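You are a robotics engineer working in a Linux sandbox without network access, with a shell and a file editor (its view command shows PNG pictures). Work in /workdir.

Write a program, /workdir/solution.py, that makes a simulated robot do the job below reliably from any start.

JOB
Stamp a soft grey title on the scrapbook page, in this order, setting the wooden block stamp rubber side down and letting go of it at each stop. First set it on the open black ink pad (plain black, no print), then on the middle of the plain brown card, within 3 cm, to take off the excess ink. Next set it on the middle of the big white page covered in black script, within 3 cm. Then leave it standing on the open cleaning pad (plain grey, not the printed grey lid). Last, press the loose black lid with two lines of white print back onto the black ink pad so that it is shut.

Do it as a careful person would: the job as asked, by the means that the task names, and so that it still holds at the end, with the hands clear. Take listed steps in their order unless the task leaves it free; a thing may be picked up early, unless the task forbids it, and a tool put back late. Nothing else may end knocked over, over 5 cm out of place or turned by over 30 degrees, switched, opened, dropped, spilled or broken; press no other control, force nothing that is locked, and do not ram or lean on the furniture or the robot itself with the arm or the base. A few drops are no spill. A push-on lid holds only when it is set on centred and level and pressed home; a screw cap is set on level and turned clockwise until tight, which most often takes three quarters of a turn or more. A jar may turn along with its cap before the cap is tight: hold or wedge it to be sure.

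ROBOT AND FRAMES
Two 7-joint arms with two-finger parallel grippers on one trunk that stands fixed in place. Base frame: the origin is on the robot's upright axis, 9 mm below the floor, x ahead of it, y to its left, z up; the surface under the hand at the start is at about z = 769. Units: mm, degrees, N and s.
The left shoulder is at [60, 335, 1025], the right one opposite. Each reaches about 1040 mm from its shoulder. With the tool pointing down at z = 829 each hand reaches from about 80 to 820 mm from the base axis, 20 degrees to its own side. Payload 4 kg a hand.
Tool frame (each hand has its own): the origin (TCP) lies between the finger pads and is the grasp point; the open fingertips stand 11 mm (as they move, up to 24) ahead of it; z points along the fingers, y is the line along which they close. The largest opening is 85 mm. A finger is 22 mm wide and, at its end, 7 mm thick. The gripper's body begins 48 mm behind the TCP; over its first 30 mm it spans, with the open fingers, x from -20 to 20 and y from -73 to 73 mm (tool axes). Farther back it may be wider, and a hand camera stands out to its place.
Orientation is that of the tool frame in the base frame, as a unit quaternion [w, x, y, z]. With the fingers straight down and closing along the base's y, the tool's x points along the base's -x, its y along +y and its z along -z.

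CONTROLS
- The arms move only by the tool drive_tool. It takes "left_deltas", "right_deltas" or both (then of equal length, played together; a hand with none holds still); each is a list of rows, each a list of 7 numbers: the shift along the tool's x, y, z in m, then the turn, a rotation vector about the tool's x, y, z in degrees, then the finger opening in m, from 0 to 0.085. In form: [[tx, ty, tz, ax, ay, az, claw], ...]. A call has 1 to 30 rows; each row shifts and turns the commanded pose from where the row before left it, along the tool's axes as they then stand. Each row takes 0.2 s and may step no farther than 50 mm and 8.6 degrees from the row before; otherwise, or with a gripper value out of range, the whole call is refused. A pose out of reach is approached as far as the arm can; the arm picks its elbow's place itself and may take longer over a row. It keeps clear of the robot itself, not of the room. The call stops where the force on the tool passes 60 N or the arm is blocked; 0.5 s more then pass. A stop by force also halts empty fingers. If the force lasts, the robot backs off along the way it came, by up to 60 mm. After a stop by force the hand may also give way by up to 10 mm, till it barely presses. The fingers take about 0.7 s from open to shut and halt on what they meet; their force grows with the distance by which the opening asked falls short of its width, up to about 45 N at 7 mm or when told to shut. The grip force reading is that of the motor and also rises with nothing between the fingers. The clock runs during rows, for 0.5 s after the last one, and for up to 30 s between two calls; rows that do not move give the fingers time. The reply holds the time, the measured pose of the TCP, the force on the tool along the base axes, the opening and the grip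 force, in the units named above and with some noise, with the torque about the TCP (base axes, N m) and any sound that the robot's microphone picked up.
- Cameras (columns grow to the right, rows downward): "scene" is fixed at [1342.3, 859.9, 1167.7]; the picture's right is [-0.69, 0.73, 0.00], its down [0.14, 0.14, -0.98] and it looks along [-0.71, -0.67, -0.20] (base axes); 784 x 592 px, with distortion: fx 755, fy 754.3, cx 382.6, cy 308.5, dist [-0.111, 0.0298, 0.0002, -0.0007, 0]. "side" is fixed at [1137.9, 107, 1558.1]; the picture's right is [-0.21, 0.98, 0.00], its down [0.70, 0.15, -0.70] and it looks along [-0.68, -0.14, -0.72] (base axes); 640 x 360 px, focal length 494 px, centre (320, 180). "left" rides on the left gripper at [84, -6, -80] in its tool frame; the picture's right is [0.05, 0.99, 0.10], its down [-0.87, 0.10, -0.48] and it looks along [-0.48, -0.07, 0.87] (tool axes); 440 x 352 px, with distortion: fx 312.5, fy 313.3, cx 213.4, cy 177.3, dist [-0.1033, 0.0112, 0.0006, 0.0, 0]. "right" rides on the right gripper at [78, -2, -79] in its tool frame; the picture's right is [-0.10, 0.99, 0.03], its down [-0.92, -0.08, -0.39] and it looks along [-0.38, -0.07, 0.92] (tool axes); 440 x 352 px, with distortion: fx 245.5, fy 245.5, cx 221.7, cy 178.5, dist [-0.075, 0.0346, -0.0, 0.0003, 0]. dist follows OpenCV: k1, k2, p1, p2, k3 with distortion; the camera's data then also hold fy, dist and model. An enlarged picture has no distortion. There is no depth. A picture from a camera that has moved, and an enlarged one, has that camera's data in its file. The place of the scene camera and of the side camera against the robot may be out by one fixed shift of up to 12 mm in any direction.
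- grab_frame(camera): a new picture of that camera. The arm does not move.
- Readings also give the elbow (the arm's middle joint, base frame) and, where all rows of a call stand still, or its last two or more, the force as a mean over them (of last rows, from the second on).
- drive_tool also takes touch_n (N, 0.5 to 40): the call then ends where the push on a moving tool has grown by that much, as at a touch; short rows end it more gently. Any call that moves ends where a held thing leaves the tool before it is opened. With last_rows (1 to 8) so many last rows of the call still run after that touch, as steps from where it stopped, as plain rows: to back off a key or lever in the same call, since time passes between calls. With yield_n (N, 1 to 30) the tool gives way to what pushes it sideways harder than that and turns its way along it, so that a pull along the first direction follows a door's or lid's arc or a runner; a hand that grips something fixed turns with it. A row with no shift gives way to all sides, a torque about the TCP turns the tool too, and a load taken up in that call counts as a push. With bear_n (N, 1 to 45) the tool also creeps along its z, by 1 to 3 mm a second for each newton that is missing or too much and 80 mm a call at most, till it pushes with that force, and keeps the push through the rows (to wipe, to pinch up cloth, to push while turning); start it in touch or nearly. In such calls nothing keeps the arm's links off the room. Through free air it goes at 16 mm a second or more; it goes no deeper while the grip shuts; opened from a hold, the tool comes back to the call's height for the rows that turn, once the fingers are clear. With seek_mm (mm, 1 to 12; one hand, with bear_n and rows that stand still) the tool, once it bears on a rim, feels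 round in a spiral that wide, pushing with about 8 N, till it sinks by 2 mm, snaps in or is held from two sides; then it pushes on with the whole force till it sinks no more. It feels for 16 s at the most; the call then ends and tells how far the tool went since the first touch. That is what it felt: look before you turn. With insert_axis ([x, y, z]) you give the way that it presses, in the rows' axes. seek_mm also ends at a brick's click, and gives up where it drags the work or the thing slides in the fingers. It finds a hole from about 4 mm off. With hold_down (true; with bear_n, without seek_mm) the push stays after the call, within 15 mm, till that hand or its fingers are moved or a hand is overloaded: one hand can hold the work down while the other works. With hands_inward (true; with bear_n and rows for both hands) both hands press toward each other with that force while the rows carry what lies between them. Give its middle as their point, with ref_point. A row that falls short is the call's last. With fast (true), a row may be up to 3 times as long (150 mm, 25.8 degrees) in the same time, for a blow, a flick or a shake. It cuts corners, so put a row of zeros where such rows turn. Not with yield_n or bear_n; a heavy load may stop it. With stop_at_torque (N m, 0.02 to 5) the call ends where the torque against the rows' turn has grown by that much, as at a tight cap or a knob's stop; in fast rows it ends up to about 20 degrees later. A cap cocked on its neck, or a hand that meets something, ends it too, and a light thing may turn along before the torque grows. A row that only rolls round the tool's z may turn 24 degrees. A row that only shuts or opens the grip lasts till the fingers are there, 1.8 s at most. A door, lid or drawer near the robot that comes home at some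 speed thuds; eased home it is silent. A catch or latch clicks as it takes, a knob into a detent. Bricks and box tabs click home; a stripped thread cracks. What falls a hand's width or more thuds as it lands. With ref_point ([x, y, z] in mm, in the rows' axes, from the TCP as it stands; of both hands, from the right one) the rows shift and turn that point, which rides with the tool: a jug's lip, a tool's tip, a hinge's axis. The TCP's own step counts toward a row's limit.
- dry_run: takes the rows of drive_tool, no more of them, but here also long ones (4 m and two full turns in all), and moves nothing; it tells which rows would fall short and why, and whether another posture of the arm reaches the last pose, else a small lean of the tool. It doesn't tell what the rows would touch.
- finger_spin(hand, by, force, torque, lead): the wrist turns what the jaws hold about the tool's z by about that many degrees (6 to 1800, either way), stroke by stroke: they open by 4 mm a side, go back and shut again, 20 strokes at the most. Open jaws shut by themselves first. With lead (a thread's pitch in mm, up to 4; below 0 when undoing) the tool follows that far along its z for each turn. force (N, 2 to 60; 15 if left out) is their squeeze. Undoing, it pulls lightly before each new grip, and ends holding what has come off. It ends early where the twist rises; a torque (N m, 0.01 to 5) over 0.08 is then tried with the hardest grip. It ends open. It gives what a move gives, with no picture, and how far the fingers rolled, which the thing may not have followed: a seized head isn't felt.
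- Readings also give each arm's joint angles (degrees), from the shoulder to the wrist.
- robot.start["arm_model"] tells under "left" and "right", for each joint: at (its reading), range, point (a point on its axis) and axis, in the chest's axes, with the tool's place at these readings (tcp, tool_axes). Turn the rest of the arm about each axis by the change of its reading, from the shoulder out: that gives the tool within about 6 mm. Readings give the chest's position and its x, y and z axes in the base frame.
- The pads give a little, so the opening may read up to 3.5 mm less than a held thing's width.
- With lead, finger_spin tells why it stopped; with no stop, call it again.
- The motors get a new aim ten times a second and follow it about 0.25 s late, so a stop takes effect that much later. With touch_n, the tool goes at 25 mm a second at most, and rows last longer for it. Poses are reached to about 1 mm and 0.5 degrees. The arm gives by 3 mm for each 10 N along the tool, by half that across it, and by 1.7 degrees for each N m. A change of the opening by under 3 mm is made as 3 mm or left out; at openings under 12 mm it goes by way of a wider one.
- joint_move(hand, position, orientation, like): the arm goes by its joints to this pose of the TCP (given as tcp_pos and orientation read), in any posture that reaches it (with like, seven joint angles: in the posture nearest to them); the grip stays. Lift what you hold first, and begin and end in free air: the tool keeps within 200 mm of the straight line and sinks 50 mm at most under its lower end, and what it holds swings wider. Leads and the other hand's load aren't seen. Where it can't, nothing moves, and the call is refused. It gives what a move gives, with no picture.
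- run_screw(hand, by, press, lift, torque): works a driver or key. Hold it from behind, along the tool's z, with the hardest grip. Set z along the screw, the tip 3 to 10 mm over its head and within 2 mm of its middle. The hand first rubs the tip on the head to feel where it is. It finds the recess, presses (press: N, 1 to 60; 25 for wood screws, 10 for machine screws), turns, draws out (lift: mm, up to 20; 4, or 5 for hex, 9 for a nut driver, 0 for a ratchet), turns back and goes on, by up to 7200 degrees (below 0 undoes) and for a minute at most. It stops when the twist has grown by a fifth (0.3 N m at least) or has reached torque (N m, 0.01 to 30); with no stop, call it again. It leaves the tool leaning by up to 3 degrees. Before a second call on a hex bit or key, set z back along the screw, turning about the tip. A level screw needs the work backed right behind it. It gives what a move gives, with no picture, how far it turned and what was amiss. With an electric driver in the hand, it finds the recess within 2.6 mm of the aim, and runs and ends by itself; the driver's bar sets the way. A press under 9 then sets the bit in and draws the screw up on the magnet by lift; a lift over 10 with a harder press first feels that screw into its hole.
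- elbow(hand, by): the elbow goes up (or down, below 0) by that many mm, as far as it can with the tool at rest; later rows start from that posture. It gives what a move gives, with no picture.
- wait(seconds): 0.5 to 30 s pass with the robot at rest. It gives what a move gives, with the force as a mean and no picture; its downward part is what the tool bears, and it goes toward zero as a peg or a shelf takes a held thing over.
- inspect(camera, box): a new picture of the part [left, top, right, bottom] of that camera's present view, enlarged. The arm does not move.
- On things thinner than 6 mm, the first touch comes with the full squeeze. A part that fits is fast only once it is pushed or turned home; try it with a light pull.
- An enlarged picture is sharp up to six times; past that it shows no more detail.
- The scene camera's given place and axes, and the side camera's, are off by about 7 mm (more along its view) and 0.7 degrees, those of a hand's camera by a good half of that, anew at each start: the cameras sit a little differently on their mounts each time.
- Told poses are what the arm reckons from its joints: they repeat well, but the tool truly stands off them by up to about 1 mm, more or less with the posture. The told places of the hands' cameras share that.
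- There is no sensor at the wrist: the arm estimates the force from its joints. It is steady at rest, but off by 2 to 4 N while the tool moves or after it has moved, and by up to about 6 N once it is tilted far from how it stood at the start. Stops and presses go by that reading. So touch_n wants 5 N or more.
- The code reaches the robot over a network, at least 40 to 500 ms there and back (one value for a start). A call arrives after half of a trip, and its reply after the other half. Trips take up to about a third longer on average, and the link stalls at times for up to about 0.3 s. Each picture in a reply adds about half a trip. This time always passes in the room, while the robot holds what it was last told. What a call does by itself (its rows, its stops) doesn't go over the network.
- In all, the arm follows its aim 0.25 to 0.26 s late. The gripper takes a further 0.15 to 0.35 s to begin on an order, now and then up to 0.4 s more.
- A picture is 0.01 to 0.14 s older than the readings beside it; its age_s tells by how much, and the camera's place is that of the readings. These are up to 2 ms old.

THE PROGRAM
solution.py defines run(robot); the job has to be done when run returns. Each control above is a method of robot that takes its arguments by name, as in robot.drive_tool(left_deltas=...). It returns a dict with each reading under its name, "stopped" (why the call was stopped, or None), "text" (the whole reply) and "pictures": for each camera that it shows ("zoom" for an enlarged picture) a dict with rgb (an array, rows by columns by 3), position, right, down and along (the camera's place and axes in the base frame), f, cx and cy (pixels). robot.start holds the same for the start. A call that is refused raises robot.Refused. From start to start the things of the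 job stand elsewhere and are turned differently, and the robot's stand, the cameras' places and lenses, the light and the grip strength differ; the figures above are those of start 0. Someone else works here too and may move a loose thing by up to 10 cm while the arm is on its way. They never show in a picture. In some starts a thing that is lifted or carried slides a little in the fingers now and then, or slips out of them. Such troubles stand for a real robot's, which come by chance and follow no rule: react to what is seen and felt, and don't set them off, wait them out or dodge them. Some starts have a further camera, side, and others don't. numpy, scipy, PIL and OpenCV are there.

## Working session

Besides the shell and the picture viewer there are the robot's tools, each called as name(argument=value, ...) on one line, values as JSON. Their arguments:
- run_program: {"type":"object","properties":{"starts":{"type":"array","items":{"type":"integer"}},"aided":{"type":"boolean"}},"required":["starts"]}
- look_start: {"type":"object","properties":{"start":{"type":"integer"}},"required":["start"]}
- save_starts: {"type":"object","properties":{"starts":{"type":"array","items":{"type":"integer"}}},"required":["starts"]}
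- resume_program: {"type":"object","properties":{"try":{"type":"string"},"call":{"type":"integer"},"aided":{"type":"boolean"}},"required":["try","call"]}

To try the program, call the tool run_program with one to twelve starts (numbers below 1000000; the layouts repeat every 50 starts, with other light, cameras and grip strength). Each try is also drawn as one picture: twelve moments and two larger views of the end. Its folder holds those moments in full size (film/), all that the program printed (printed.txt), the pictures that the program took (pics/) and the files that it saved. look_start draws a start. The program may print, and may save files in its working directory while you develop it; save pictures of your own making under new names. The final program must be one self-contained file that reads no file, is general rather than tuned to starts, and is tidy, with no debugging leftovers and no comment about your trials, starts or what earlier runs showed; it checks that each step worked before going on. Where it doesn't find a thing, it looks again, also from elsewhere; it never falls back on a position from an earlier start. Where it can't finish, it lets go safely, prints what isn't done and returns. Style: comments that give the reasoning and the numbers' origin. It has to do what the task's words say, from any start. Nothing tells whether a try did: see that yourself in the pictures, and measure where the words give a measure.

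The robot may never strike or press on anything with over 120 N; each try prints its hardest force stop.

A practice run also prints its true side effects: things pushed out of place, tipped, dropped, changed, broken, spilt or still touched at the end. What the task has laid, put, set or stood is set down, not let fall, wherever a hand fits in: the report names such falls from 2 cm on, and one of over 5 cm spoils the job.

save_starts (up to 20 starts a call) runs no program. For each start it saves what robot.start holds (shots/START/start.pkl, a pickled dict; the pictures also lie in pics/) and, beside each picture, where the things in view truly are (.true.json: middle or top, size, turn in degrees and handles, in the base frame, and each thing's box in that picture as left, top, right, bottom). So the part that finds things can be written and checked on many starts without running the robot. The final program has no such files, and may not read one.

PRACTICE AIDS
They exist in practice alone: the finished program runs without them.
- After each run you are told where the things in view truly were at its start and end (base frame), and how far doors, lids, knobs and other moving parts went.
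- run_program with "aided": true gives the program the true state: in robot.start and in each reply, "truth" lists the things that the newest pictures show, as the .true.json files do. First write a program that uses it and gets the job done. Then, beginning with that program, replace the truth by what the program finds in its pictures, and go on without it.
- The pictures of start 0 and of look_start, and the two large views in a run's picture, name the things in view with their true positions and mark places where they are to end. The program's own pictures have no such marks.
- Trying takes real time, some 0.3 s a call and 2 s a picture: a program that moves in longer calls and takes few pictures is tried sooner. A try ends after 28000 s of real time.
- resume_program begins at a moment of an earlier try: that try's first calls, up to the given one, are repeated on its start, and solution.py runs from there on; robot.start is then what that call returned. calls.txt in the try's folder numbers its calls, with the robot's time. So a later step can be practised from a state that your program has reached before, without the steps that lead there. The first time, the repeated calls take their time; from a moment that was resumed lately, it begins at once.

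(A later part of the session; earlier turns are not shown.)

View /workdir/o.png

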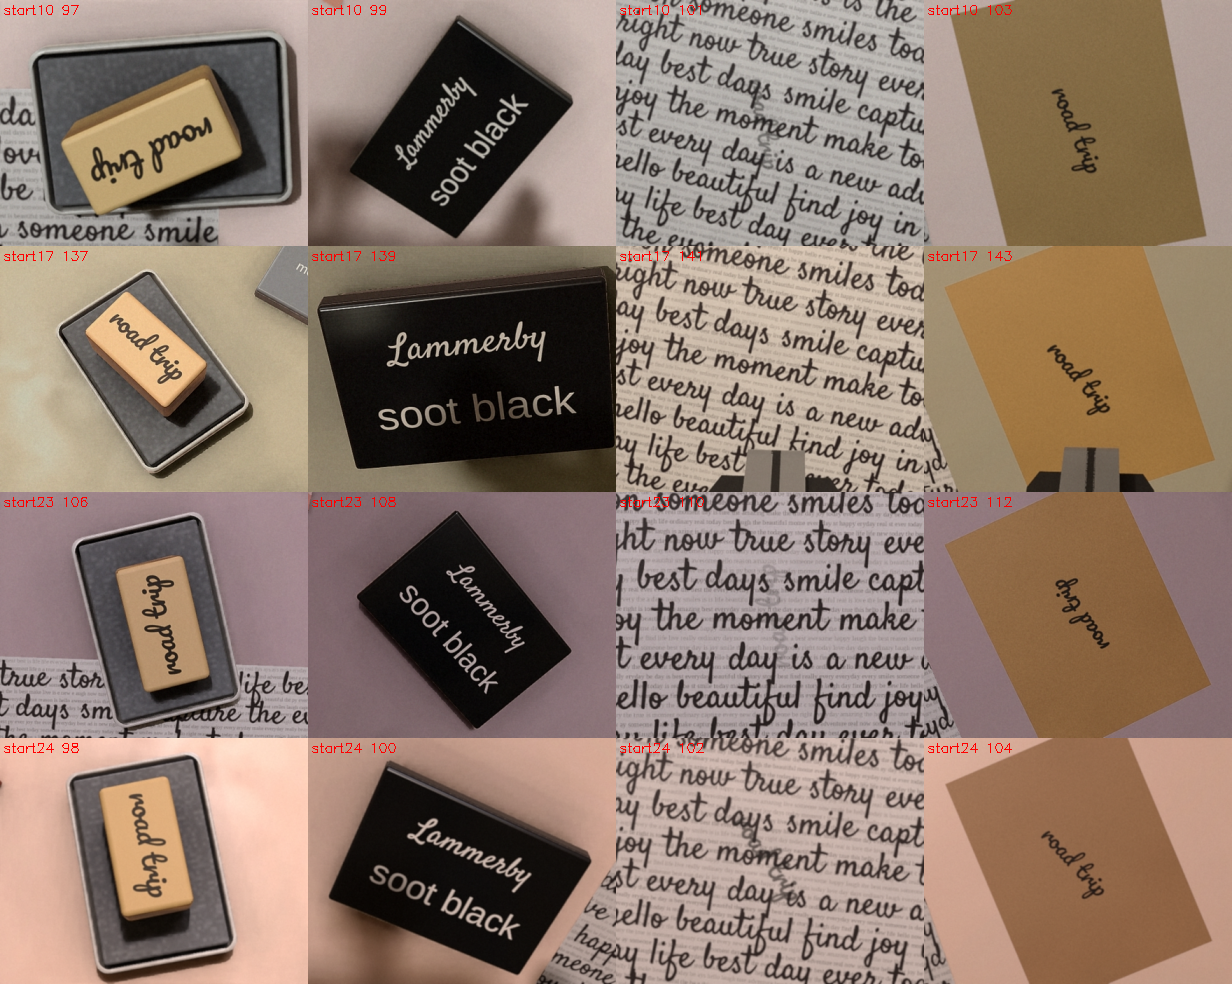

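```bash
cd /workdir && wc -l main.py && sed -n 1,420p main.py
```

```text
1329 main.py
"""Ink a block stamp, blot it, stamp the page, leave it on the cleaning pad, shut the ink pad.

Both hand cameras survey the table and are calibrated on the script page, which also gives
the table's height. Things are told apart by size, colour and print. Each is looked at again
just before it is taken or something is set on it, and each step is checked by camera.
Units are mm, degrees and N, in the base frame unless said otherwise.
"""
from collections import Counter, namedtuple
from dataclasses import dataclass
from itertools import product

import cv2
import numpy as np
from scipy.ndimage import gaussian_filter1d
from scipy.optimize import least_squares
from scipy.signal import find_peaks
from scipy.spatial.transform import Rotation

UP = np.array([0.0, 0.0, 1.0])
TABLE_ABOUT = 769   # from the robot's description; good to 1 cm, so only a first guess
OPEN = 85           # the largest opening
TOUCH = 6           # N; the force estimate is off by up to 4 N while the arm moves
CLOSE = 130         # TCP height for close looks: the fingertips pass over a mug of 10 cm
WIDE = 230          # TCP height for searching: over everything, and shows 15 cm all round
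SURVEY = 290        # TCP height at which four pictures cover one arm's half of the table
LEVEL = 5           # a tilt that is seen from above counts from here on; less may be noise
TRIES = 10          # for each step; a slip or a moved thing uses up one


class Retry(Exception):
    """This try of a step failed; look again and start the step over."""


class GiveUp(Exception):
    """The job can't be finished."""


# ---------------------------------------------------------------- geometry

def wrap(angle, period=360):
    return (angle + period / 2) % period - period / 2


def rotation(vector):
    return Rotation.from_rotvec(vector, degrees=True).as_matrix()


def rotation_vector(matrix):
    return Rotation.from_matrix(matrix).as_rotvec(degrees=True)


def turn(yaw):
    return rotation(UP * yaw)


def heading(vector):
    return np.degrees(np.arctan2(vector[1], vector[0]))


def tilt(axes):
    return np.degrees(np.arccos(min(1, axes[2, 2])))


def apart(a, b):
    """Level distance."""
    return np.linalg.norm((a - b)[..., :2], axis=-1)


def tool_axes(yaw, lean):
    """Fingers down, their tips leaning toward the heading `yaw`, the camera on that side."""
    return turn(yaw) @ rotation([0, -lean, 0]) @ np.diag([1.0, -1.0, -1.0])


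def tool_yaw(axes):
    return wrap(heading(axes[:, 1]) + 90)


def fingertip(width):
    """How far the tips stand ahead of the TCP: 57 mm links swing them from 11 to 24 mm."""
    return np.sqrt(57.15 ** 2 - (width / 2 - 5) ** 2) - 32.6


def grid(centre, axes, size, step):
    """Points `step` apart over a rectangle, with its middle in the middle of the array."""
    u, v = np.meshgrid(*(np.arange(-n, n + 1) * step
                         for n in (int(round(side / step / 2)) for side in size[:2])))
    return centre + u[..., None] * axes[:, 0] + v[..., None] * axes[:, 1]


def corners(top, axes, size, margin=0):
    """The corners of a box that is given by the middle of its top face."""
    x, y = size[0] / 2 + margin, size[1] / 2 + margin
    return top + np.array(list(product((-x, x), (-y, y), (0, -size[2])))) @ axes.T


@dataclass(eq=False)
class Thing:
    """What a thing looks like, and where it was last seen."""
    name: str
    size: tuple              # length, width, height; some percent off does no harm
    tone: tuple = None       # lightness, warmth and tint against white (see TONE)
    spread: tuple = None     # how far light and camera may shift each of these
    least: float = 0         # lowest score of `spot` that counts as seeing it
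    lines: int = 0           # lines of print on top
    ink: float = 0           # least log contrast of a line; below 0 for dark print
    top: np.ndarray = None   # middle of its top face
    axes: np.ndarray = None  # x along its length, z out of its top face
    face: object = None      # its print as learned here, by which it is followed

    @property
    def yaw(self):
        return heading(self.axes[:, 0])


# ---------------------------------------------------------------- pictures

# Log RGB to lightness (green), warmth (red over blue) and tint (purple over green).
TONE = np.array([[0, 1, 0], [1, 0, -1], [1, -2, 1]], np.float32)


def camera_axes(picture):
    return np.array([picture[key] for key in ("right", "down", "along")]).T


class View:
    """A picture of a hand's camera, with the fingers masked out."""

    def __init__(self, hand, picture):
        self.hand, self.picture = hand, picture
        self.rgb = np.asarray(picture["rgb"], np.float32) + 8  # 8 keeps grain out of the logs
        self.grey = np.log(self.rgb.mean(2))
        self.free = np.ones(self.grey.shape, np.float32)
        inner, tip = hand.width / 2, fingertip(hand.width)
        finger = [(14, inner, tip + 3), (14, inner + 11, tip + 3),
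                  (14, inner, -30), (14, inner + 22, -30)]
        knuckle = [(20, inner, tip - 38), (20, inner + 28, tip - 38), (20, 0, -50), (20, 75, -50)]
        for part, side in product((finger, knuckle), (-1, 1)):
            points = [(x * face, y * side, z) for x, y, z in part for face in (-1, 1)]
            self.hide(hand.tcp + np.array(points) @ hand.axes.T)

    def camera(self, mount=None):
        """Place and axes of the camera: the told ones, corrected for how it sits."""
        mount = self.hand.mount if mount is None else mount
        told = camera_axes(self.picture)
        return self.picture["position"] + told @ mount[:3], told @ rotation(mount[3:])

    def rays(self, points):
        place, axes = self.camera()
        return (points - place) @ axes

    def pixel_size(self, point):
        return max(self.rays(point)[2], 1) / self.picture["f"]

    def project(self, points):
        pic, rays = self.picture, self.rays(points)
        x, y = (rays[..., i] / np.maximum(rays[..., 2], 1) for i in (0, 1))
        k1, k2, p1, p2, k3 = pic.get("dist", np.zeros(5))
        r = np.minimum(x * x + y * y, 2)  # past the corners the lens model would fold back
        radial = 1 + r * (k1 + r * (k2 + r * k3))
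        u = x * radial + 2 * p1 * x * y + p2 * (r + 2 * x * x)
        v = y * radial + 2 * p2 * x * y + p1 * (r + 2 * y * y)
        # cx and cy count from the picture's corner, OpenCV from the first pixel's middle.
        return np.stack([pic["cx"] + pic["f"] * u,
                         pic["cy"] + pic.get("fy", pic["f"]) * v], -1) - 0.5

    def hide(self, points):
        pixels = np.clip(self.project(points), -5000, 5000).astype(np.int32)
        cv2.fillConvexPoly(self.free, cv2.convexHull(pixels), 0)

    def sample(self, image, points):
        """The image's values at a grid of points in space, and which of them are in sight."""
        pixels = self.project(points).astype(np.float32)
        return (cv2.remap(image, pixels, None, cv2.INTER_LINEAR, borderMode=cv2.BORDER_REPLICATE),
                cv2.remap(self.free, pixels, None, cv2.INTER_LINEAR) > 0.99)

    def field(self):
        """Middle and radius of the part of the table that is in the picture."""
        (place, axes), pic, (rows, columns) = self.camera(), self.picture, self.grey.shape
        rays = np.array([((u - pic["cx"]) / pic["f"], (v - pic["cy"]) / pic["f"], 1)
                         for u in (0, columns) for v in (0, rows)]) @ axes.T
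        ends = place + rays * (self.hand.table - place[2]) / np.minimum(rays[:, 2:], -0.6)
        middle = np.r_[ends.mean(0)[:2], self.hand.table]
        return middle, min(apart(ends, middle).max(), 500)

    def colours(self):
        """Log RGB against the light table and paper, which takes out exposure and colour cast."""
        pixels = cv2.blur(self.rgb, (3, 3))[self.free > 0]
        whiteness = pixels.min(1)
        low, high = np.percentile(whiteness, [80, 95])  # the top 5 % may be glare
        return np.log(self.rgb / np.median(pixels[(whiteness >= low) & (whiteness <= high)], 0))


def blur(image, sigma):
    return cv2.GaussianBlur(image, (0, 0), max(sigma, 0.3))


def turned(image, yaw):
    """A square map as seen in axes that are turned by `yaw` about its middle."""
    n = len(image)
    return cv2.warpAffine(image, cv2.getRotationMatrix2D((n // 2, n // 2), yaw, 1), (n, n))


def best_match(image, patch):
    """Correlation of a patch at its best place, and that place from the image's middle."""
    scores = cv2.matchTemplate(image, patch, cv2.TM_CCORR)
    rows, columns = scores.shape
    own = np.square(patch).sum() + 1e-6
    energy = cv2.sqrBoxFilter(image, -1, patch.shape[::-1], anchor=(0, 0), normalize=False)
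    scores /= np.sqrt(own * np.maximum(energy[:rows, :columns], own / 5))  # blank matches nothing
    _, score, _, (x, y) = cv2.minMaxLoc(scores)
    if not (0 < x < columns - 1 and 0 < y < rows - 1):
        return 0, np.zeros(3)
    dx, dy = ((a - c) / (2 * (a - 2 * b + c) - 1e-9)  # top of the parabola through three values
              for a, b, c in (scores[y, x - 1:x + 2], scores[y - 1:y + 2, x]))
    return score, np.array([x + dx - columns // 2, y + dy - rows // 2, 0])


def window(image, row, column, half):
    return image[row - half:row + half + 1, column - half:column + half + 1]


class TableMap:
    """Several views laid onto the table: where there is script, and where clutter."""
    STEP = 2.5

    def __init__(self, views):
        self.middle = np.mean([view.field()[0] for view in views], 0)
        points = grid(self.middle, np.eye(3), (1600, 1600), self.STEP)
        script, self.clutter, count = np.zeros((3, *points.shape[:2]), np.float32)
        for view in views:
            pixel = view.pixel_size(view.field()[0])
            box = (int(18 / pixel) | 1,) * 2  # a little more than a line of script
            tone = blur(view.colours(), 1.2 / pixel) @ TONE.T
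            paper = cv2.morphologyEx(tone[..., 0], cv2.MORPH_CLOSE, np.ones(box))
            pale = (paper > -0.9) & (cv2.blur(np.hypot(tone[..., 1], tone[..., 2]), box) < 0.2)
            inked = cv2.blur(np.float32(paper - tone[..., 0] > 0.1), box) > 0.3
            found, seen = view.sample(np.float32(np.dstack([pale & inked, ~pale])), points)
            script += found[..., 0] * seen
            self.clutter = np.maximum(self.clutter, found[..., 1] * seen)
            count += seen
        self.script = np.where(count > 0, script / np.maximum(count, 1), np.float32(0.4))
        bare = cv2.blur(self.clutter + self.script, (int(65 / self.STEP),) * 2) < 0.02
        self.bare = list(points[::12, ::12][bare[::12, ::12]])  # room for the stamp, 3 cm apart
        self.clutter = cv2.blur(self.clutter, (int(90 / self.STEP),) * 2)  # a wrist's width

    def clutter_at(self, points):
        n = len(self.clutter)
        index = np.clip((points - self.middle) / self.STEP + n // 2, 0, n - 1).astype(int)
        return self.clutter[index[..., 1], index[..., 0]]

    def find(self, page):
        """Put the page on the square with the most script in it and the least around it."""
        n, side = len(self.script), int(page.size[0] / self.STEP) | 1
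        around, best = side + 16, (0,)
        for yaw in range(-45, 45, 3):
            image = turned(self.script, yaw)
            inner, outer = (cv2.boxFilter(image, -1, (k, k), normalize=False)
                            for k in (side, around))
            _, score, _, (x, y) = cv2.minMaxLoc(
                inner / side ** 2 - 0.5 * (outer - inner) / (around ** 2 - side ** 2))
            best = max(best, (score, yaw, x - n // 2, y - n // 2))
        if best[0] < page.least:
            return False
        page.axes = turn(best[1])
        page.top = self.middle + page.axes @ [*best[2:], 0] * self.STEP
        return True


def fit_mount(hand, views, middle):
    """Find how the camera sits and how high the table is: only with both right does the
    script land on the same place of the table in all views. True if it then does."""
    step, half = 0.8, 22  # patches of 36 mm hold parts of two or three lines
    for reach in (25, 5, 4):  # at first 20 mm, for 1 cm of height and the mount's error
        points = grid(np.r_[middle[:2], hand.table], np.eye(3), (400, 400), step)
        flat = [view.sample(view.grey, points) for view in views]
        (first, first_seen), *others = [(blur(g, 1) - blur(g, 6), seen) for g, seen in flat]
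        pairs = []
        for view, (image, seen) in zip(views[1:], others):
            matches = []
            for at in product(range(50, len(points) - 50, 25), repeat=2):
                patch = window(first, *at, half)
                if window(seen & first_seen, *at, half).all() and np.median(abs(patch)) > 0.03:
                    score, shift = best_match(window(image, *at, half + reach), patch)
                    if score > 0.7:
                        matches.append((points[at], points[at] + shift * step))
            if len(matches) >= 10:
                here, there = np.swapaxes(matches, 0, 1)
                pairs.append((view, views[0].rays(here), view.rays(there)))
        if len(pairs) < 5:
            return False

        def land(view, rays, x):
            place, axes = view.camera(x[:6])
            rays = rays @ axes.T
            return (place + rays * (x[6] - place[2]) / rays[:, 2:])[:, :2].ravel()

        def gaps(x):  # the last two terms hold the mount near its stated 4 mm and 0.4 degrees
            return np.concatenate([land(views[0], a, x) - land(view, b, x) for view, a, b in pairs]
                                  + [x[:3] / 8, x[3:6] / 0.8])

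        fit = least_squares(gaps, np.r_[hand.mount, hand.table], f_scale=0.5,
                            loss="soft_l1" if reach > 5 else "cauchy")
        hand.mount, hand.table = fit.x[:6], fit.x[6]
    return np.median(abs(fit.fun)) < 0.6 and abs(hand.table - TABLE_ABOUT) < 35


def spot(view, things):
    """For each thing, the places in the view that look like it: (score, top, axes), best first.

    The score is the strength of a rectangle's four edges times how well its inside has the
    thing's colour. A hidden part counts as a weak edge and as a middling colour.
    """
    step = 2.0
    middle, radius = view.field()
    camera = view.camera()[0]
    points = grid(middle, np.eye(3), (2 * radius, 2 * radius), step)
    image, seen = view.sample(blur(view.colours(), 0.4 * step / view.pixel_size(middle)), points)
    n, likeness, scale = len(image), {}, {}
    for thing in things:
        scale[thing] = 1 / (1 - thing.size[2] / (camera - middle)[2])  # a raised top looks larger
        off = np.square((image @ TONE.T - thing.tone) / thing.spread)
        like = np.where(seen, np.exp(-0.5 * np.square(off).sum(2)), 0.4)
        if thing.top is not None:  # where it is known to lie, the arm's shadow may change its colour
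            local = (camera + (points - camera) / scale[thing] - thing.top) @ thing.axes
            like = np.maximum(like, 0.8 * (2 * abs(local) < thing.size)[..., :2].all(2))
        likeness[thing] = np.float32(like)
    seen = cv2.erode(np.uint8(seen), np.ones((3, 3)))
    across, along = np.array([-0.5, -0.5, 0, 0.5, 0.5]), np.ones(7) / 7
    found = {thing: [] for thing in things}
    for yaw in range(0, 90, 5):
        colours, visible, edges = turned(image, yaw), turned(seen, yaw) > 0, []
        for kernels in ((across, along), (along, across)):
            change = np.sqrt(cv2.transform(cv2.sepFilter2D(colours, -1, *kernels) ** 2,
                                           np.ones((1, 3))))
            edges.append(np.where(visible, change / (change + 0.4), np.float32(0.1)))
        for thing, quarter in product(things, (0, 1)):
            a, b = (int(round(thing.size[i] * scale[thing] / step / 2))
                    for i in (quarter, 1 - quarter))
            ex, ey = cv2.blur(edges[0], (1, 2 * b - 3)), cv2.blur(edges[1], (2 * a - 3, 1))
            sides = np.roll(ex, a, 1) * np.roll(ex, -a, 1) * np.roll(ey, b, 0) * np.roll(ey, -b, 0)
            scores = (np.sqrt(np.sqrt(abs(sides)))
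                      * cv2.blur(turned(likeness[thing], yaw), (2 * a - 1, 2 * b - 1)))
            for _ in range(3):
                _, score, _, (x, y) = cv2.minMaxLoc(scores)
                cv2.circle(scores, (x, y), min(a, b), 0, -1)
                place = middle + turn(yaw) @ [x - n // 2, y - n // 2, 0] * step
                found[thing].append((score, camera + (place - camera) / scale[thing],
                                     turn(yaw + 90 * quarter)))
    return {thing: distinct(found[thing], thing) for thing in things}


def distinct(places, thing):
    """The best of each cluster of places; half the needed score is still worth a better look."""
    kept = []
    for place in sorted(places, key=lambda place: -place[0]):
        if place[0] > thing.least / 2 and all(apart(place[1], other[1]) > 35 for other in kept):
            kept.append(place)
    return kept


def spot_fallen(hand, stamp, near):
    """The stamp where it has fallen near that place, as a Thing with y toward its rubber; or None.

    Its wood is as brown as the card, so go by the rubber, which has over twice as much red as
    green: a strip of 3 mm along the wood, or a whole face where the stamp lies on its back.
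    Inked, that face is black, but so are shadows; it counts only where no red is found.
    """
    view = hand.zoom(hand.look(), corners(near, turn(tool_yaw(hand.axes)), (220, 220, 0)))
    light, warmth, tint = cv2.split(blur(view.colours(), 0.6) @ TONE.T)
    red = np.clip(np.minimum((warmth + tint - 0.6) / 0.5, tint / 0.3), 0, 1)
    black = np.float32((light < -1.3) & (warmth < 0.2))
    brown = (light > -1.3) & (warmth > 0.25) & (tint < 0.1)

    def share(image, x, y, columns, rows):
        return np.roll(cv2.blur(image, (columns, rows)), (-y, -x), (0, 1))

    (length, width, height), best, fallen = stamp.size, 0.4, None
    for size, colour in (((length, height, width), red), ((width, height, length), red),
                         (stamp.size, red), (stamp.size, black)):
        if fallen and colour is black:
            break
        middle, span = np.r_[near[:2], hand.table + size[2]], size[0] - 3
        points = grid(middle, np.eye(3), (240, 240), 1)
        image, seen = view.sample(np.dstack([colour, brown]), points)
        seen &= apart(points, middle) < 120  # farther off, scraps of red paper could pass for it
        for yaw in range(0, 360, 4):
            rubber, wood = cv2.split(turned(image * seen[..., None], yaw))
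            other = turned(np.float32(seen), yaw) - rubber
            if size == stamp.size:
                y, rows, scores = 0, width - 3, share(other, 0, width // 2 + 2, span, 3)
            else:
                y, rows, scores = height // 2 - 2, 3, share(wood, 0, -2, span, height - 7)
            scores *= share(rubber, 0, y, span, rows) * share(other, 0, y - rows // 2 - 4, span, 3)
            for end in (-1, 1):
                scores *= share(other, end * (span // 2 + 4), y, 5, rows)
            _, score, _, at = cv2.minMaxLoc(scores)
            if score > best:
                top = middle + turn(yaw) @ np.r_[np.subtract(at, len(wood) // 2), 0]
                best, fallen = score, Thing(stamp.name, size, top=top, axes=turn(yaw))
    return fallen


def print_fits(view, thing, top, axes, contrast=1.0):
    """Whether the face has as many lines of print as the thing; that tells pads from lids."""
    dark = thing.ink < 0  # the stamp's word fills its top; on the others, keep off the rim
    size = np.subtract(thing.size[:2], (8, 1) if dark else (16, 11))
    grey, seen = view.sample(view.grey, grid(top, axes, size, 0.5))
    grey = blur(-grey if dark else grey, 1.2)
    strokes = cv2.morphologyEx(grey, cv2.MORPH_TOPHAT, np.ones((27, 1))) * seen  # under 14 mm tall
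    by_row = gaussian_filter1d(np.percentile(strokes, 80, axis=1), 3)
    lines = find_peaks(by_row, prominence=0, distance=20)[1]["prominences"]
    if lines.max(initial=0) < abs(thing.ink) * (contrast if thing.lines else 1):
        return thing.lines == 0
    return thing.lines == (lines > lines.max() / 4).sum()  # glare may wash out one of them


def outline(view, top, axes, size, sign, reach=4.0):
    """Fit a rectangle of about the given size to the edges near it; gives its top and axes.

    sign is 1 where it gets lighter outward, -1 darker, 0 for any change of colour. Opposite
```

```bash
cd /workdir && sed -n 420,880p main.py
```

```text
    sign is 1 where it gets lighter outward, -1 darker, 0 for any change of colour. Opposite
    edges are sought as a pair, or a shadow beside one would pass for it. With sign 1 the walls
    are as dark as the top, so where the camera sees a wall, the edge is at its foot.
    """
    step, camera = 0.1, view.camera()[0]
    image = blur(np.log(view.rgb + 12), 0.8)
    if sign < 0:  # nothing lighter than the inside counts, or a gleam on a rim would make an edge
        inside = view.sample(image, grid(top, axes, np.divide(size, 1.3), 2))[0]
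        image = np.minimum(image, np.median(inside, (0, 1)))
    play, n = int(0.02 * size[0] / step), int(reach / step)  # sizes may be 4 % off
    for turns in (np.arange(-4, 4.1, 1), np.arange(-0.6, 0.61, 0.15)):
        fits = []
        for trial in (axes @ turn(angle) for angle in turns):
            sides = []
            for k in range(4):
                side = trial @ turn(90 * k)
                middle = top + side[:, 0] * size[k % 2] / 2
                if sign > 0 and (camera - middle) @ side[:, 0] > 0:
                    middle = middle - side[:, 2] * size[2]
                strip = (2 * (n + play) * step, 0.8 * size[1 - k % 2])  # the corners are round
                values, seen = view.sample(image, grid(middle, side, strip, step))
                change = ((np.gradient(values, axis=1) * seen[..., None]).sum(0)
                          / np.maximum(seen.sum(0), len(seen) / 3)[:, None])
                edge = sign * change.sum(1) if sign else np.linalg.norm(change, axis=1)
                sides.append(np.log(np.maximum(edge, 0) + 0.02))  # four faint beat three strong
            for grown in range(2 * play + 1):
                part = slice(grown, grown + 2 * n + 1)
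                pairs = [sides[k][part] + sides[k + 2][part][::-1] for k in (0, 1)]
                shift = np.r_[np.argmax(pairs, 1) - n, 0] * step
                fits.append((np.max(pairs, 1).sum(), top + trial @ shift, trial))
        _, top, axes = max(fits, key=lambda fit: fit[0])
    return top, axes


class Face:
    """The print on a thing's top, learned from one view to find the thing in others."""
    COARSE, FINE = 0.8, 0.25

    def __init__(self, view, thing, size):
        self.size, self.sign = np.array(size, float), np.sign(thing.ink).item()
        self.scale = 1.0  # true size over learned size, which is true distance over measured one
        self.coarse = self.strokes(view, thing.top, thing.axes, size, self.COARSE)
        self.fine = self.strokes(view, thing.top, thing.axes, size, self.FINE)

    def strokes(self, view, top, axes, size, step):
        """Only what is as thin as print, at even contrast: edges and shadows drop out."""
        grey, seen = view.sample(blur(view.grey, 0.5 * step / view.pixel_size(top)),
                                 grid(top, axes, size, step))
        pen = np.ones((int(2 / step + 5) | 1,) * 2)  # 2 mm for a stroke, and five steps of blur
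        ink = cv2.morphologyEx(blur(self.sign * grey, 1), cv2.MORPH_TOPHAT, pen)
        ink = blur(ink, 0.7) - blur(ink, 4)
        return ink / np.sqrt(blur(ink ** 2, 6) + 0.04 ** 2) * seen  # grain stays under 0.04

    def search(self, view, top, axes, reach, turns):
        """The best (correlation, top, axes) within the plane of the given pose."""
        span = 2 * reach + np.linalg.norm(self.size)
        image, fits = self.strokes(view, top, axes, (span, span), self.COARSE), []
        for angle in turns:
            score, shift = best_match(turned(image, angle), self.coarse)
            trial = axes @ turn(angle)
            fits.append((score, top + trial @ shift * self.COARSE, trial))
        return max(fits, key=lambda fit: fit[0])

    def refine(self, view, top, axes):
        """From a pose within 3 mm, (correlation, top, axes) with the height and the tilt."""
        step, half = self.FINE, 16  # patches of 8 mm, about one letter
        local = grid(np.zeros(3), np.eye(3), self.size, step)
        rows, columns = self.fine.shape
        inked = [at for at in product(range(half, rows - half, 8), range(half, columns - half, 8))
                 if window(self.fine, *at, half).std() > 0.55]
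        camera, normal = view.camera()[0], axes[:, 2]
        top = camera + (top - camera) / self.scale
        for reach in (12, 6, 3, 3):
            image = self.strokes(view, top, axes, self.size + 2 * reach * step, step)
            marks, places = [], []
            for i, j in inked:
                score, shift = best_match(window(image, i + reach, j + reach, half + reach),
                                          window(self.fine, i, j, half))
                if score > 0.6:
                    marks.append(local[i, j])
                    places.append(top + axes @ (local[i, j] + shift * step))
            if len(marks) < 10:
                return 0, top, axes
            seen = view.rays(np.array(places))

            def gaps(x):
                trial = rotation(x[3:]) @ axes
                rays = view.rays(top + x[:3] + np.array(marks) @ trial.T)
                # Seen from straight above a slight tilt hardly shows, so lean on the expected one.
                return np.r_[(rays * seen[:, 2:] / rays[:, 2:] - seen)[:, :2].ravel(),
                             trial[:, 2] - normal]

            x = least_squares(gaps, np.zeros(6), loss="soft_l1", f_scale=0.1).x
            top, axes = top + x[:3], rotation(x[3:]) @ axes
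        image = self.strokes(view, top, axes, self.size, step)
        score = cv2.matchTemplate(image, self.fine, cv2.TM_CCOEFF_NORMED)[0, 0]
        return score, camera + (top - camera) * self.scale, axes

    def settle(self, view, top, z):
        """Where a known height tells the distance better than the print's size, go by that."""
        camera = view.camera()[0]
        ratio = (z - camera[2]) / (top[2] - camera[2])
        self.scale *= ratio
        return camera + (top - camera) * ratio


# ---------------------------------------------------------------- one arm

class Hand:
    # The arm's links as its model gives them: shoulder to elbow, to wrist, to TCP.
    UPPER, FORE, TOOL = 420.0, 314.0, 309.5
    EASY = [-40, 15, -10, 90, 0, 65, 30]  # joint angles: elbow up, the rolling joints near zero

    def __init__(self, robot, name):
        self.robot, self.name = robot, name
        self.side = 1 if name == "left" else -1
        self.shoulder = np.array([60, 335 * self.side, 1025.0])
        self.opening = OPEN
        self.mount, self.table = np.zeros(6), TABLE_ABOUT
        self.holds = None  # the width of what is held
        self.heard = ""
        self.note(robot.start)
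        picture = robot.start["pictures"][name]
        self.eye = self.axes.T @ (picture["position"] - self.tcp)  # the camera in the tool's frame
        self.eye_axes = self.axes.T @ camera_axes(picture)

    def note(self, reply):
        self.tcp, orientation, self.force, self.width, self.joints = (
            np.float64(reply[f"{self.name}_{key}"])
            for key in ("tcp_pos", "orientation", "force", "width", "joint angles"))
        self.axes = Rotation.from_quat(np.roll(orientation, -1)).as_matrix()
        self.heard += str(reply.get("heard") or "")

    def strain(self, tcp, yaw, lean):
        """How awkward a pose is: about 0 if easy, inf if out of reach. Takes arrays of angles."""
        y, t = np.broadcast_arrays(np.radians(yaw), np.radians(lean))
        along = np.stack([np.sin(t) * np.cos(y), np.sin(t) * np.sin(y), -np.cos(t)], -1)
        wrist = tcp - self.TOOL * along - self.shoulder
        reach = np.linalg.norm(wrist, axis=-1)
        twist = abs(yaw - heading(tcp - self.shoulder))
        # With the elbow up, the triangle of the links gives the forearm's slope. A tool in line
        # with the forearm is singular: the wrist flips there, and runs into its limits later.
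        cosine = (self.FORE ** 2 + reach ** 2 - self.UPPER ** 2) / (2 * self.FORE * reach)
        slope = np.arccos(np.clip(cosine, -1, 1)) - np.arcsin(wrist[..., 2] / reach)
        swing = y - np.arctan2(wrist[..., 1], wrist[..., 0])
        bend = np.degrees(np.arccos(np.cos(slope) * np.sin(t) * np.cos(swing)
                                    + np.sin(slope) * np.cos(t)))
        cost = ((np.maximum(reach - 680, 0) / 15) ** 2 + (np.maximum(340 - reach, 0) / 30) ** 2
                + (np.maximum(22 - bend, 0) / 9) ** 2 + (twist / 70) ** 4)
        # The elbow's range of 2 to 145 degrees spans 243 to 734 mm; keep inside that.
        return np.where((reach > 275) & (reach < 726) & (twist < 110), cost, np.inf)

    def drive(self, rows, **guard):
        """Play rows; gives why they were stopped, or None."""
        for first in range(0, len(rows), 30):
            reply = self.robot.drive_tool(**{f"{self.name}_deltas": rows[first:first + 30]}, **guard)
            self.note(reply)
            if self.holds and self.width < self.holds - 5:  # the pads give by 3.5 mm at most
                self.holds = None
                raise Retry("it slipped out of the fingers")
            if reply["stopped"]:
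                return reply["stopped"]
        return None

    def rows(self, tcp, axes, step, ease):
        """Rows along a straight line. The heading turns by way of the front; from straight
        back, it goes the way that unwinds the last joint."""
        bias = 5 * self.side * np.sign(self.joints[6])
        swing = wrap(tool_yaw(axes) + bias) - wrap(tool_yaw(self.axes) + bias)
        rest = rotation_vector((turn(swing) @ self.axes).T @ axes)
        # Eased rows peak at 1.5 times their mean, and a row may turn by 8.6 degrees.
        count = int(max(np.linalg.norm(tcp - self.tcp) / step,
                        (abs(swing) + np.linalg.norm(rest)) / 5.5)) + 1
        rows, place, frame = [], self.tcp, self.axes
        for t in np.arange(1, count + 1) / count:
            t = t * t * (3 - 2 * t) if ease else t
            new_place = self.tcp + (tcp - self.tcp) * t
            new_frame = turn(swing * t) @ self.axes @ rotation(rest * t)
            rows.append(np.r_[frame.T @ (new_place - place) / 1000,
                              rotation_vector(frame.T @ new_frame), self.opening / 1000].tolist())
            place, frame = new_place, new_frame
        return rows

    def still(self, count):
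        return [[0.0] * 6 + [float(self.opening) / 1000]] * count

    def go(self, tcp, axes=None, step=30, within=3):
        """Move through free air, correcting until it is that near. True if it got there."""
        axes = self.axes if axes is None else axes
        for _ in range(4):
            stopped = self.drive(self.rows(tcp, axes, step, True) + self.still(2))
            if stopped and "left the tool" not in stopped:
                raise Retry(f"the {self.name} arm was stopped on its way")
            if np.linalg.norm(tcp - self.tcp) < within:
                break
        return np.linalg.norm(tcp - self.tcp) < 3 and tilt(self.axes.T @ axes) < 2

    def reach(self, tcp, axes):
        """Go slowly, and about as near as the arm can."""
        if not self.go(tcp, axes, step=14, within=1.2):
            raise Retry(f"the {self.name} arm doesn't reach the place")

    def lower(self, z, step=1.2, force=TOUCH):
        """Go down to a height, or until something is touched. True if it was."""
        tcp = np.r_[self.tcp[:2], z]
        return bool(self.drive(self.rows(tcp, self.axes, step, False), touch_n=force))

    def rise(self, height):
        if self.tcp[2] < self.table + height - 5:
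            self.go(np.r_[self.tcp[:2], self.table + height], step=15)

    def open(self, width):
        self.opening = min(width, OPEN)
        self.drive(self.still(3))

    def viewpoint(self, point, height, axes):
        """The TCP at that height from which the camera looks straight at the point."""
        eye, gaze = axes @ self.eye, axes @ self.eye_axes[:, 2]
        return point - eye - gaze * (point[2] - self.table - height - eye[2]) / gaze[2]

    def aim(self, point, height, twist=0, lean=25):
        """Point the camera at a point from the easy pose nearest to the one wished for.
        The camera is tilted by about 25 degrees, so with that lean it looks straight down."""
        options = []
        for share, angle in product(np.linspace(0, 1, 8), range(-10, 71, 5)):
            yaw = heading(point - self.shoulder) + twist * share
            axes = tool_axes(yaw, angle)
            tcp = self.viewpoint(point, height, axes)
            wish = ((angle - lean) / 15) ** 2 + (twist * (1 - share) / 25) ** 2
            options.append((wish + 2 * self.strain(tcp, yaw, angle), tcp, axes))
        cost, tcp, axes = min(options, key=lambda option: option[0])
        if np.isfinite(cost):
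            self.rise(height)
            self.go(tcp, axes)

    def look(self):
        picture = self.robot.grab_frame(camera=self.name)["pictures"][self.name]
        # The arm may have settled a little since its last reading; the camera's place tells.
        self.axes = Rotation.from_matrix(camera_axes(picture) @ self.eye_axes.T).as_matrix()
        self.tcp = picture["position"] - self.axes @ self.eye
        return View(self, picture)

    def zoom(self, view, points):
        """An enlarged picture of the part of the present view that holds these points."""
        whole = np.array(view.grey.shape[::-1])
        pixels = np.clip(view.project(points), 0, whole)
        size = whole * np.clip((np.ptp(pixels, axis=0) / whole).max(), 1 / 6, 1)  # sharp up to 6 times
        corner = np.clip((pixels.min(0) + pixels.max(0) - size) / 2, 0, whole - size)
        box = [int(round(value)) for value in (*corner, *(corner + size))]
        return View(self, self.robot.inspect(camera=self.name, box=box)["pictures"]["zoom"])

    def rest(self):
        """Go high and to its own side, out of the other arm's way, and untwist the arm there."""
        place, axes = np.array([500, 540 * self.side, TABLE_ABOUT + SURVEY]), tool_axes(0, 15)
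        if np.linalg.norm(self.tcp - place) > 10:
            self.rise(WIDE)
            self.go(place, axes)
        if self.twisted():
            orientation = np.roll(Rotation.from_matrix(axes).as_quat(), 1)
            try:
                self.note(self.robot.joint_move(hand=self.name, position=place.tolist(),
                                                orientation=orientation.tolist(), like=self.EASY))
            except self.robot.Refused:
                pass  # it still works as it is, with less room to turn

    def twisted(self):
        """Whether a rolling joint has used up more than half of its 175 degrees."""
        return abs(self.joints[2::2]).max() > 100


# ---------------------------------------------------------------- the job

# quarter: the hand's heading less the thing's, in quarter turns; an odd one grips its length.
Plan = namedtuple("Plan", "cost hand quarter lean")


class Job:
    def __init__(self, robot):
        self.robot = robot
        self.hands = [Hand(robot, name) for name in ("left", "right")]
        # Craft sizes: 3 x 2 inch pads, a 4 x 3 inch card, a 12 inch page. Against white, black
        # shows about a fifth as bright (log -1.6) and grey felt half (-0.6); wood and kraft
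        # paper have 1.5 times as much red as blue (0.4 to 0.5). The glossy lid varies the most.
        self.stamp = Thing("stamp", (44, 24, 26), (-0.15, 0.38, -0.15), (0.3, 0.17, 0.18), 0.22, 1, -0.2)
        self.pad = Thing("ink pad", (74, 50, 12), (-1.6, 0, 0), (0.6, 0.27, 0.2), 0.45, 0, 0.14)
        self.lid = Thing("black lid", (79, 55, 8), (-1.3, 0, 0), (1.0, 0.27, 0.2), 0.35, 2, 0.5)
        self.card = Thing("brown card", (102, 76, 0), (-0.45, 0.48, -0.1), (0.35, 0.18, 0.18), 0.3, 0, 0.08)
        self.cleaner = Thing("cleaning pad", (73, 49, 12), (-0.6, -0.1, 0), (0.3, 0.18, 0.18), 0.3, 0, 0.06)
        self.page = Thing("page", (305, 305, 0), least=0.7, ink=-1)
        self.blocks = [self.card, self.cleaner, self.lid, self.pad, self.stamp]
        self.tried = Counter()  # the grips tried in this step; a new try prefers another
        self.push = 9           # N on the stamp: a light press, well over the force's error
        self.map = None
        self.leads = {}  # for each thing, the places where the last survey may have seen it

    # ------------------------------------------------------------ finding things

    def use(self, hand):
        """Clear the other arm away; only one works over the table at a time."""
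        for other in self.hands:
            if other is not hand or hand.twisted():
                other.rest()
        return hand

    def nearest_hand(self, point):
        """The hand with the shorter way: its reach counts, and a little where it now is."""
        return self.use(min(self.hands, key=lambda hand: apart(hand.shoulder, point)
                            + 0.3 * apart(hand.tcp, point)))

    def survey(self, shift):
        views = []
        for hand in self.hands:
            self.use(hand).rise(WIDE)
            for x, y, lean in ((500, 470, 25), (500, 150, 25), (760, 150, 36), (760, 470, 36)):
                hand.go(np.array([x + shift, y * hand.side + shift, hand.table + SURVEY]),
                        tool_axes(0, lean))
                views.append(hand.look())
        return views

    def note_leads(self, views):
        places = {thing: [] for thing in self.blocks}
        for view in views:
            for thing, found in spot(view, self.blocks).items():
                # From this far, glare or blur may hide the print, so it only ranks the places.
                for score, top, axes in found:
                    fits = print_fits(view, thing, top, axes, contrast=0.4)
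                    places[thing].append((score * (1 if fits else 0.6), top))
        self.leads = {thing: [top for _, top in distinct(places[thing], thing)[:4]]
                      for thing in self.blocks}

    def calibrate(self, hand, survey):
        """Look at the script from many sides. Turns show the camera's offset, leans tell it
        from the table's height, and the far-apart survey views show its roll."""
        self.use(hand)
        toward = (hand.shoulder - self.page.top) * [1, 1, 0]
        distance = np.linalg.norm(toward)
        point = self.page.top + toward / distance * np.clip(distance - 560, -60, 90)  # easy reach
        views = []
        for height, twist, lean in ((200, 0, 25), (CLOSE, -70, 5), (CLOSE, -60, 45), (CLOSE, 0, -10),
                                    (CLOSE, 60, 45), (CLOSE, 70, 5), (CLOSE, 0, 15)):
            hand.aim(point, height, twist, lean)
            views.append(hand.look())
        if fit_mount(hand, views + [view for view in survey if view.hand is hand], point):
            return True
        hand.mount, hand.table = np.zeros(6), TABLE_ABOUT
        return False

    def get_ready(self):
        for hand in self.hands:
            hand.rest()
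        for shift in (0, 60, -60):
            views = self.survey(shift)
            if TableMap(views).find(self.page) and all(self.calibrate(hand, views)
                                                       for hand in self.hands):
                break
        else:
            raise GiveUp("the page wasn't seen well enough to calibrate the cameras on it")
        self.map = TableMap(views)
        self.note_leads(views)
        for thing in [self.page] + self.blocks:
            self.persist(self.search, thing)
        self.map.bare.append(self.stamp.top - UP * self.stamp.size[2])  # once it is taken

    def search_page(self):
        """Measure the page from over its corners, and learn the script in its middle."""
        page = self.page
        for shift in (None, None, 0, 60):
            if shift is not None:
                TableMap(self.survey(shift)).find(page)
            hand, before, views = self.nearest_hand(page.top), page.top, []
            for k in range(4):
                hand.aim(before + page.axes @ turn(90 * k) @ [70, 70, 0], SURVEY)
                views.append(hand.look())
            if TableMap(views).find(page) and apart(page.top, before) < 40:
                page.face = Face(views[-1], page, (110, 110))
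                return hand
        raise GiveUp("the page wasn't found")

    def search(self, thing, *places):
        """Find a thing where it may be, or else all over the table. Gives the hand that sees it."""
        if thing is self.page:
            return self.search_page()
        places = [*places, thing.top] if thing.top is not None else self.leads[thing]
        for shift in (None, 60, -60):
            if shift is not None:
                self.note_leads(self.survey(shift))
                places = self.leads[thing]
            # Glare and the arm's shadow move with the camera, so look from three sides.
            for offset, place in product(([0, 0, 0], [80, 30, 0], [-80, -30, 0]), places):
                hand = self.nearest_hand(place)
                hand.aim(place + offset, WIDE)
                if self.see(hand, thing):
                    return hand
                if thing is self.stamp and shift is None and self.stand_up(hand, place):
                    raise Retry("it had fallen over")
        raise GiveUp(f"the {thing.name} wasn't found")

    def see(self, hand, thing, cover=None):
        """Look for a thing from where the hand is, and note its pose. cover: what may hide it."""
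        def uncovered(view):
            if cover:
                view.hide(corners(cover.top, cover.axes, cover.size, 2))
            return view

        view = uncovered(hand.look())
        if thing.face:
            return self.follow(view, thing)
        for score, top, axes in spot(view, [thing])[thing][:4]:
            if score < thing.least:
                break
            close = uncovered(hand.zoom(view, corners(top, axes, thing.size, 9)))
            # At its old place it needn't look plain: the card gets printed on, and the shadow
            # of what stands on a thing would pass for print.
            stayed = thing.top is not None and apart(thing.top, top) < 30
            marked = thing is self.card or cover and apart(cover.top, top) < 30
            in_sight = close.sample(close.grey, grid(top, axes, thing.size, 2))[1].mean()
            if (stayed and marked) or (in_sight > 0.8 and print_fits(close, thing, top, axes)):
                thing.top, thing.axes = self.measure(close, thing, top, axes)
                if thing.lines:
                    thing.face = Face(close, thing, np.round(np.multiply(thing.size[:2], 0.85)))
                return True
        return False

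    def measure(self, view, thing, top, axes):
        if thing in (self.pad, self.cleaner):
            # The raised felt has a dark seam all round, where no cast shadow can mislead.
            return outline(view, top, axes, (70, 46, 0), -1)
        return outline(view, top, axes, thing.size, 1 if thing is self.lid else 0)

    def follow(self, view, thing):
        """Find a thing by its learned print."""
        if thing is self.page:
            # Its words repeat, so a wrong place can match by 0.5; the right one does by 0.8.
            turns = np.arange(-9, 10, 1.5)
            score, top, axes = thing.face.search(view, thing.top, thing.axes, 25, turns)
            if score > 0.6:
                thing.top, thing.axes = np.r_[top[:2], view.hand.table], axes
            return score > 0.6
        middle, radius = view.field()
        score, top, axes = max(
            (thing.face.search(view, middle + UP * (thing.size[2] + under), np.eye(3),
                               min(radius, 260) - 30, range(0, 360, 5))
             for under in (0, self.pad.size[2])), key=lambda fit: fit[0])
        if score < 0.5:
            return False
        close = view.hand.zoom(view, corners(top, axes, thing.size, 5))
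        score, top, axes = thing.face.refine(close, top, axes)
        if score < 0.55:  # the page's script can pass the coarse match, but not the fine one
            return False
        for under in (0, self.pad.size[2]) if thing is self.stamp else (0,):
            z = view.hand.table + under + thing.size[2]
            if abs(top[2] - z) < 4.5 and tilt(axes) < LEVEL:
                top, axes = thing.face.settle(view, top, z), turn(heading(axes[:, 0]))
        thing.top, thing.axes = top, axes
        return True

    def check(self, hand, thing):
        """Look closely at a thing that the hand has just left."""
        hand.rise(CLOSE)
        hand.opening = OPEN
        for ahead in (0, 35, -35):
```

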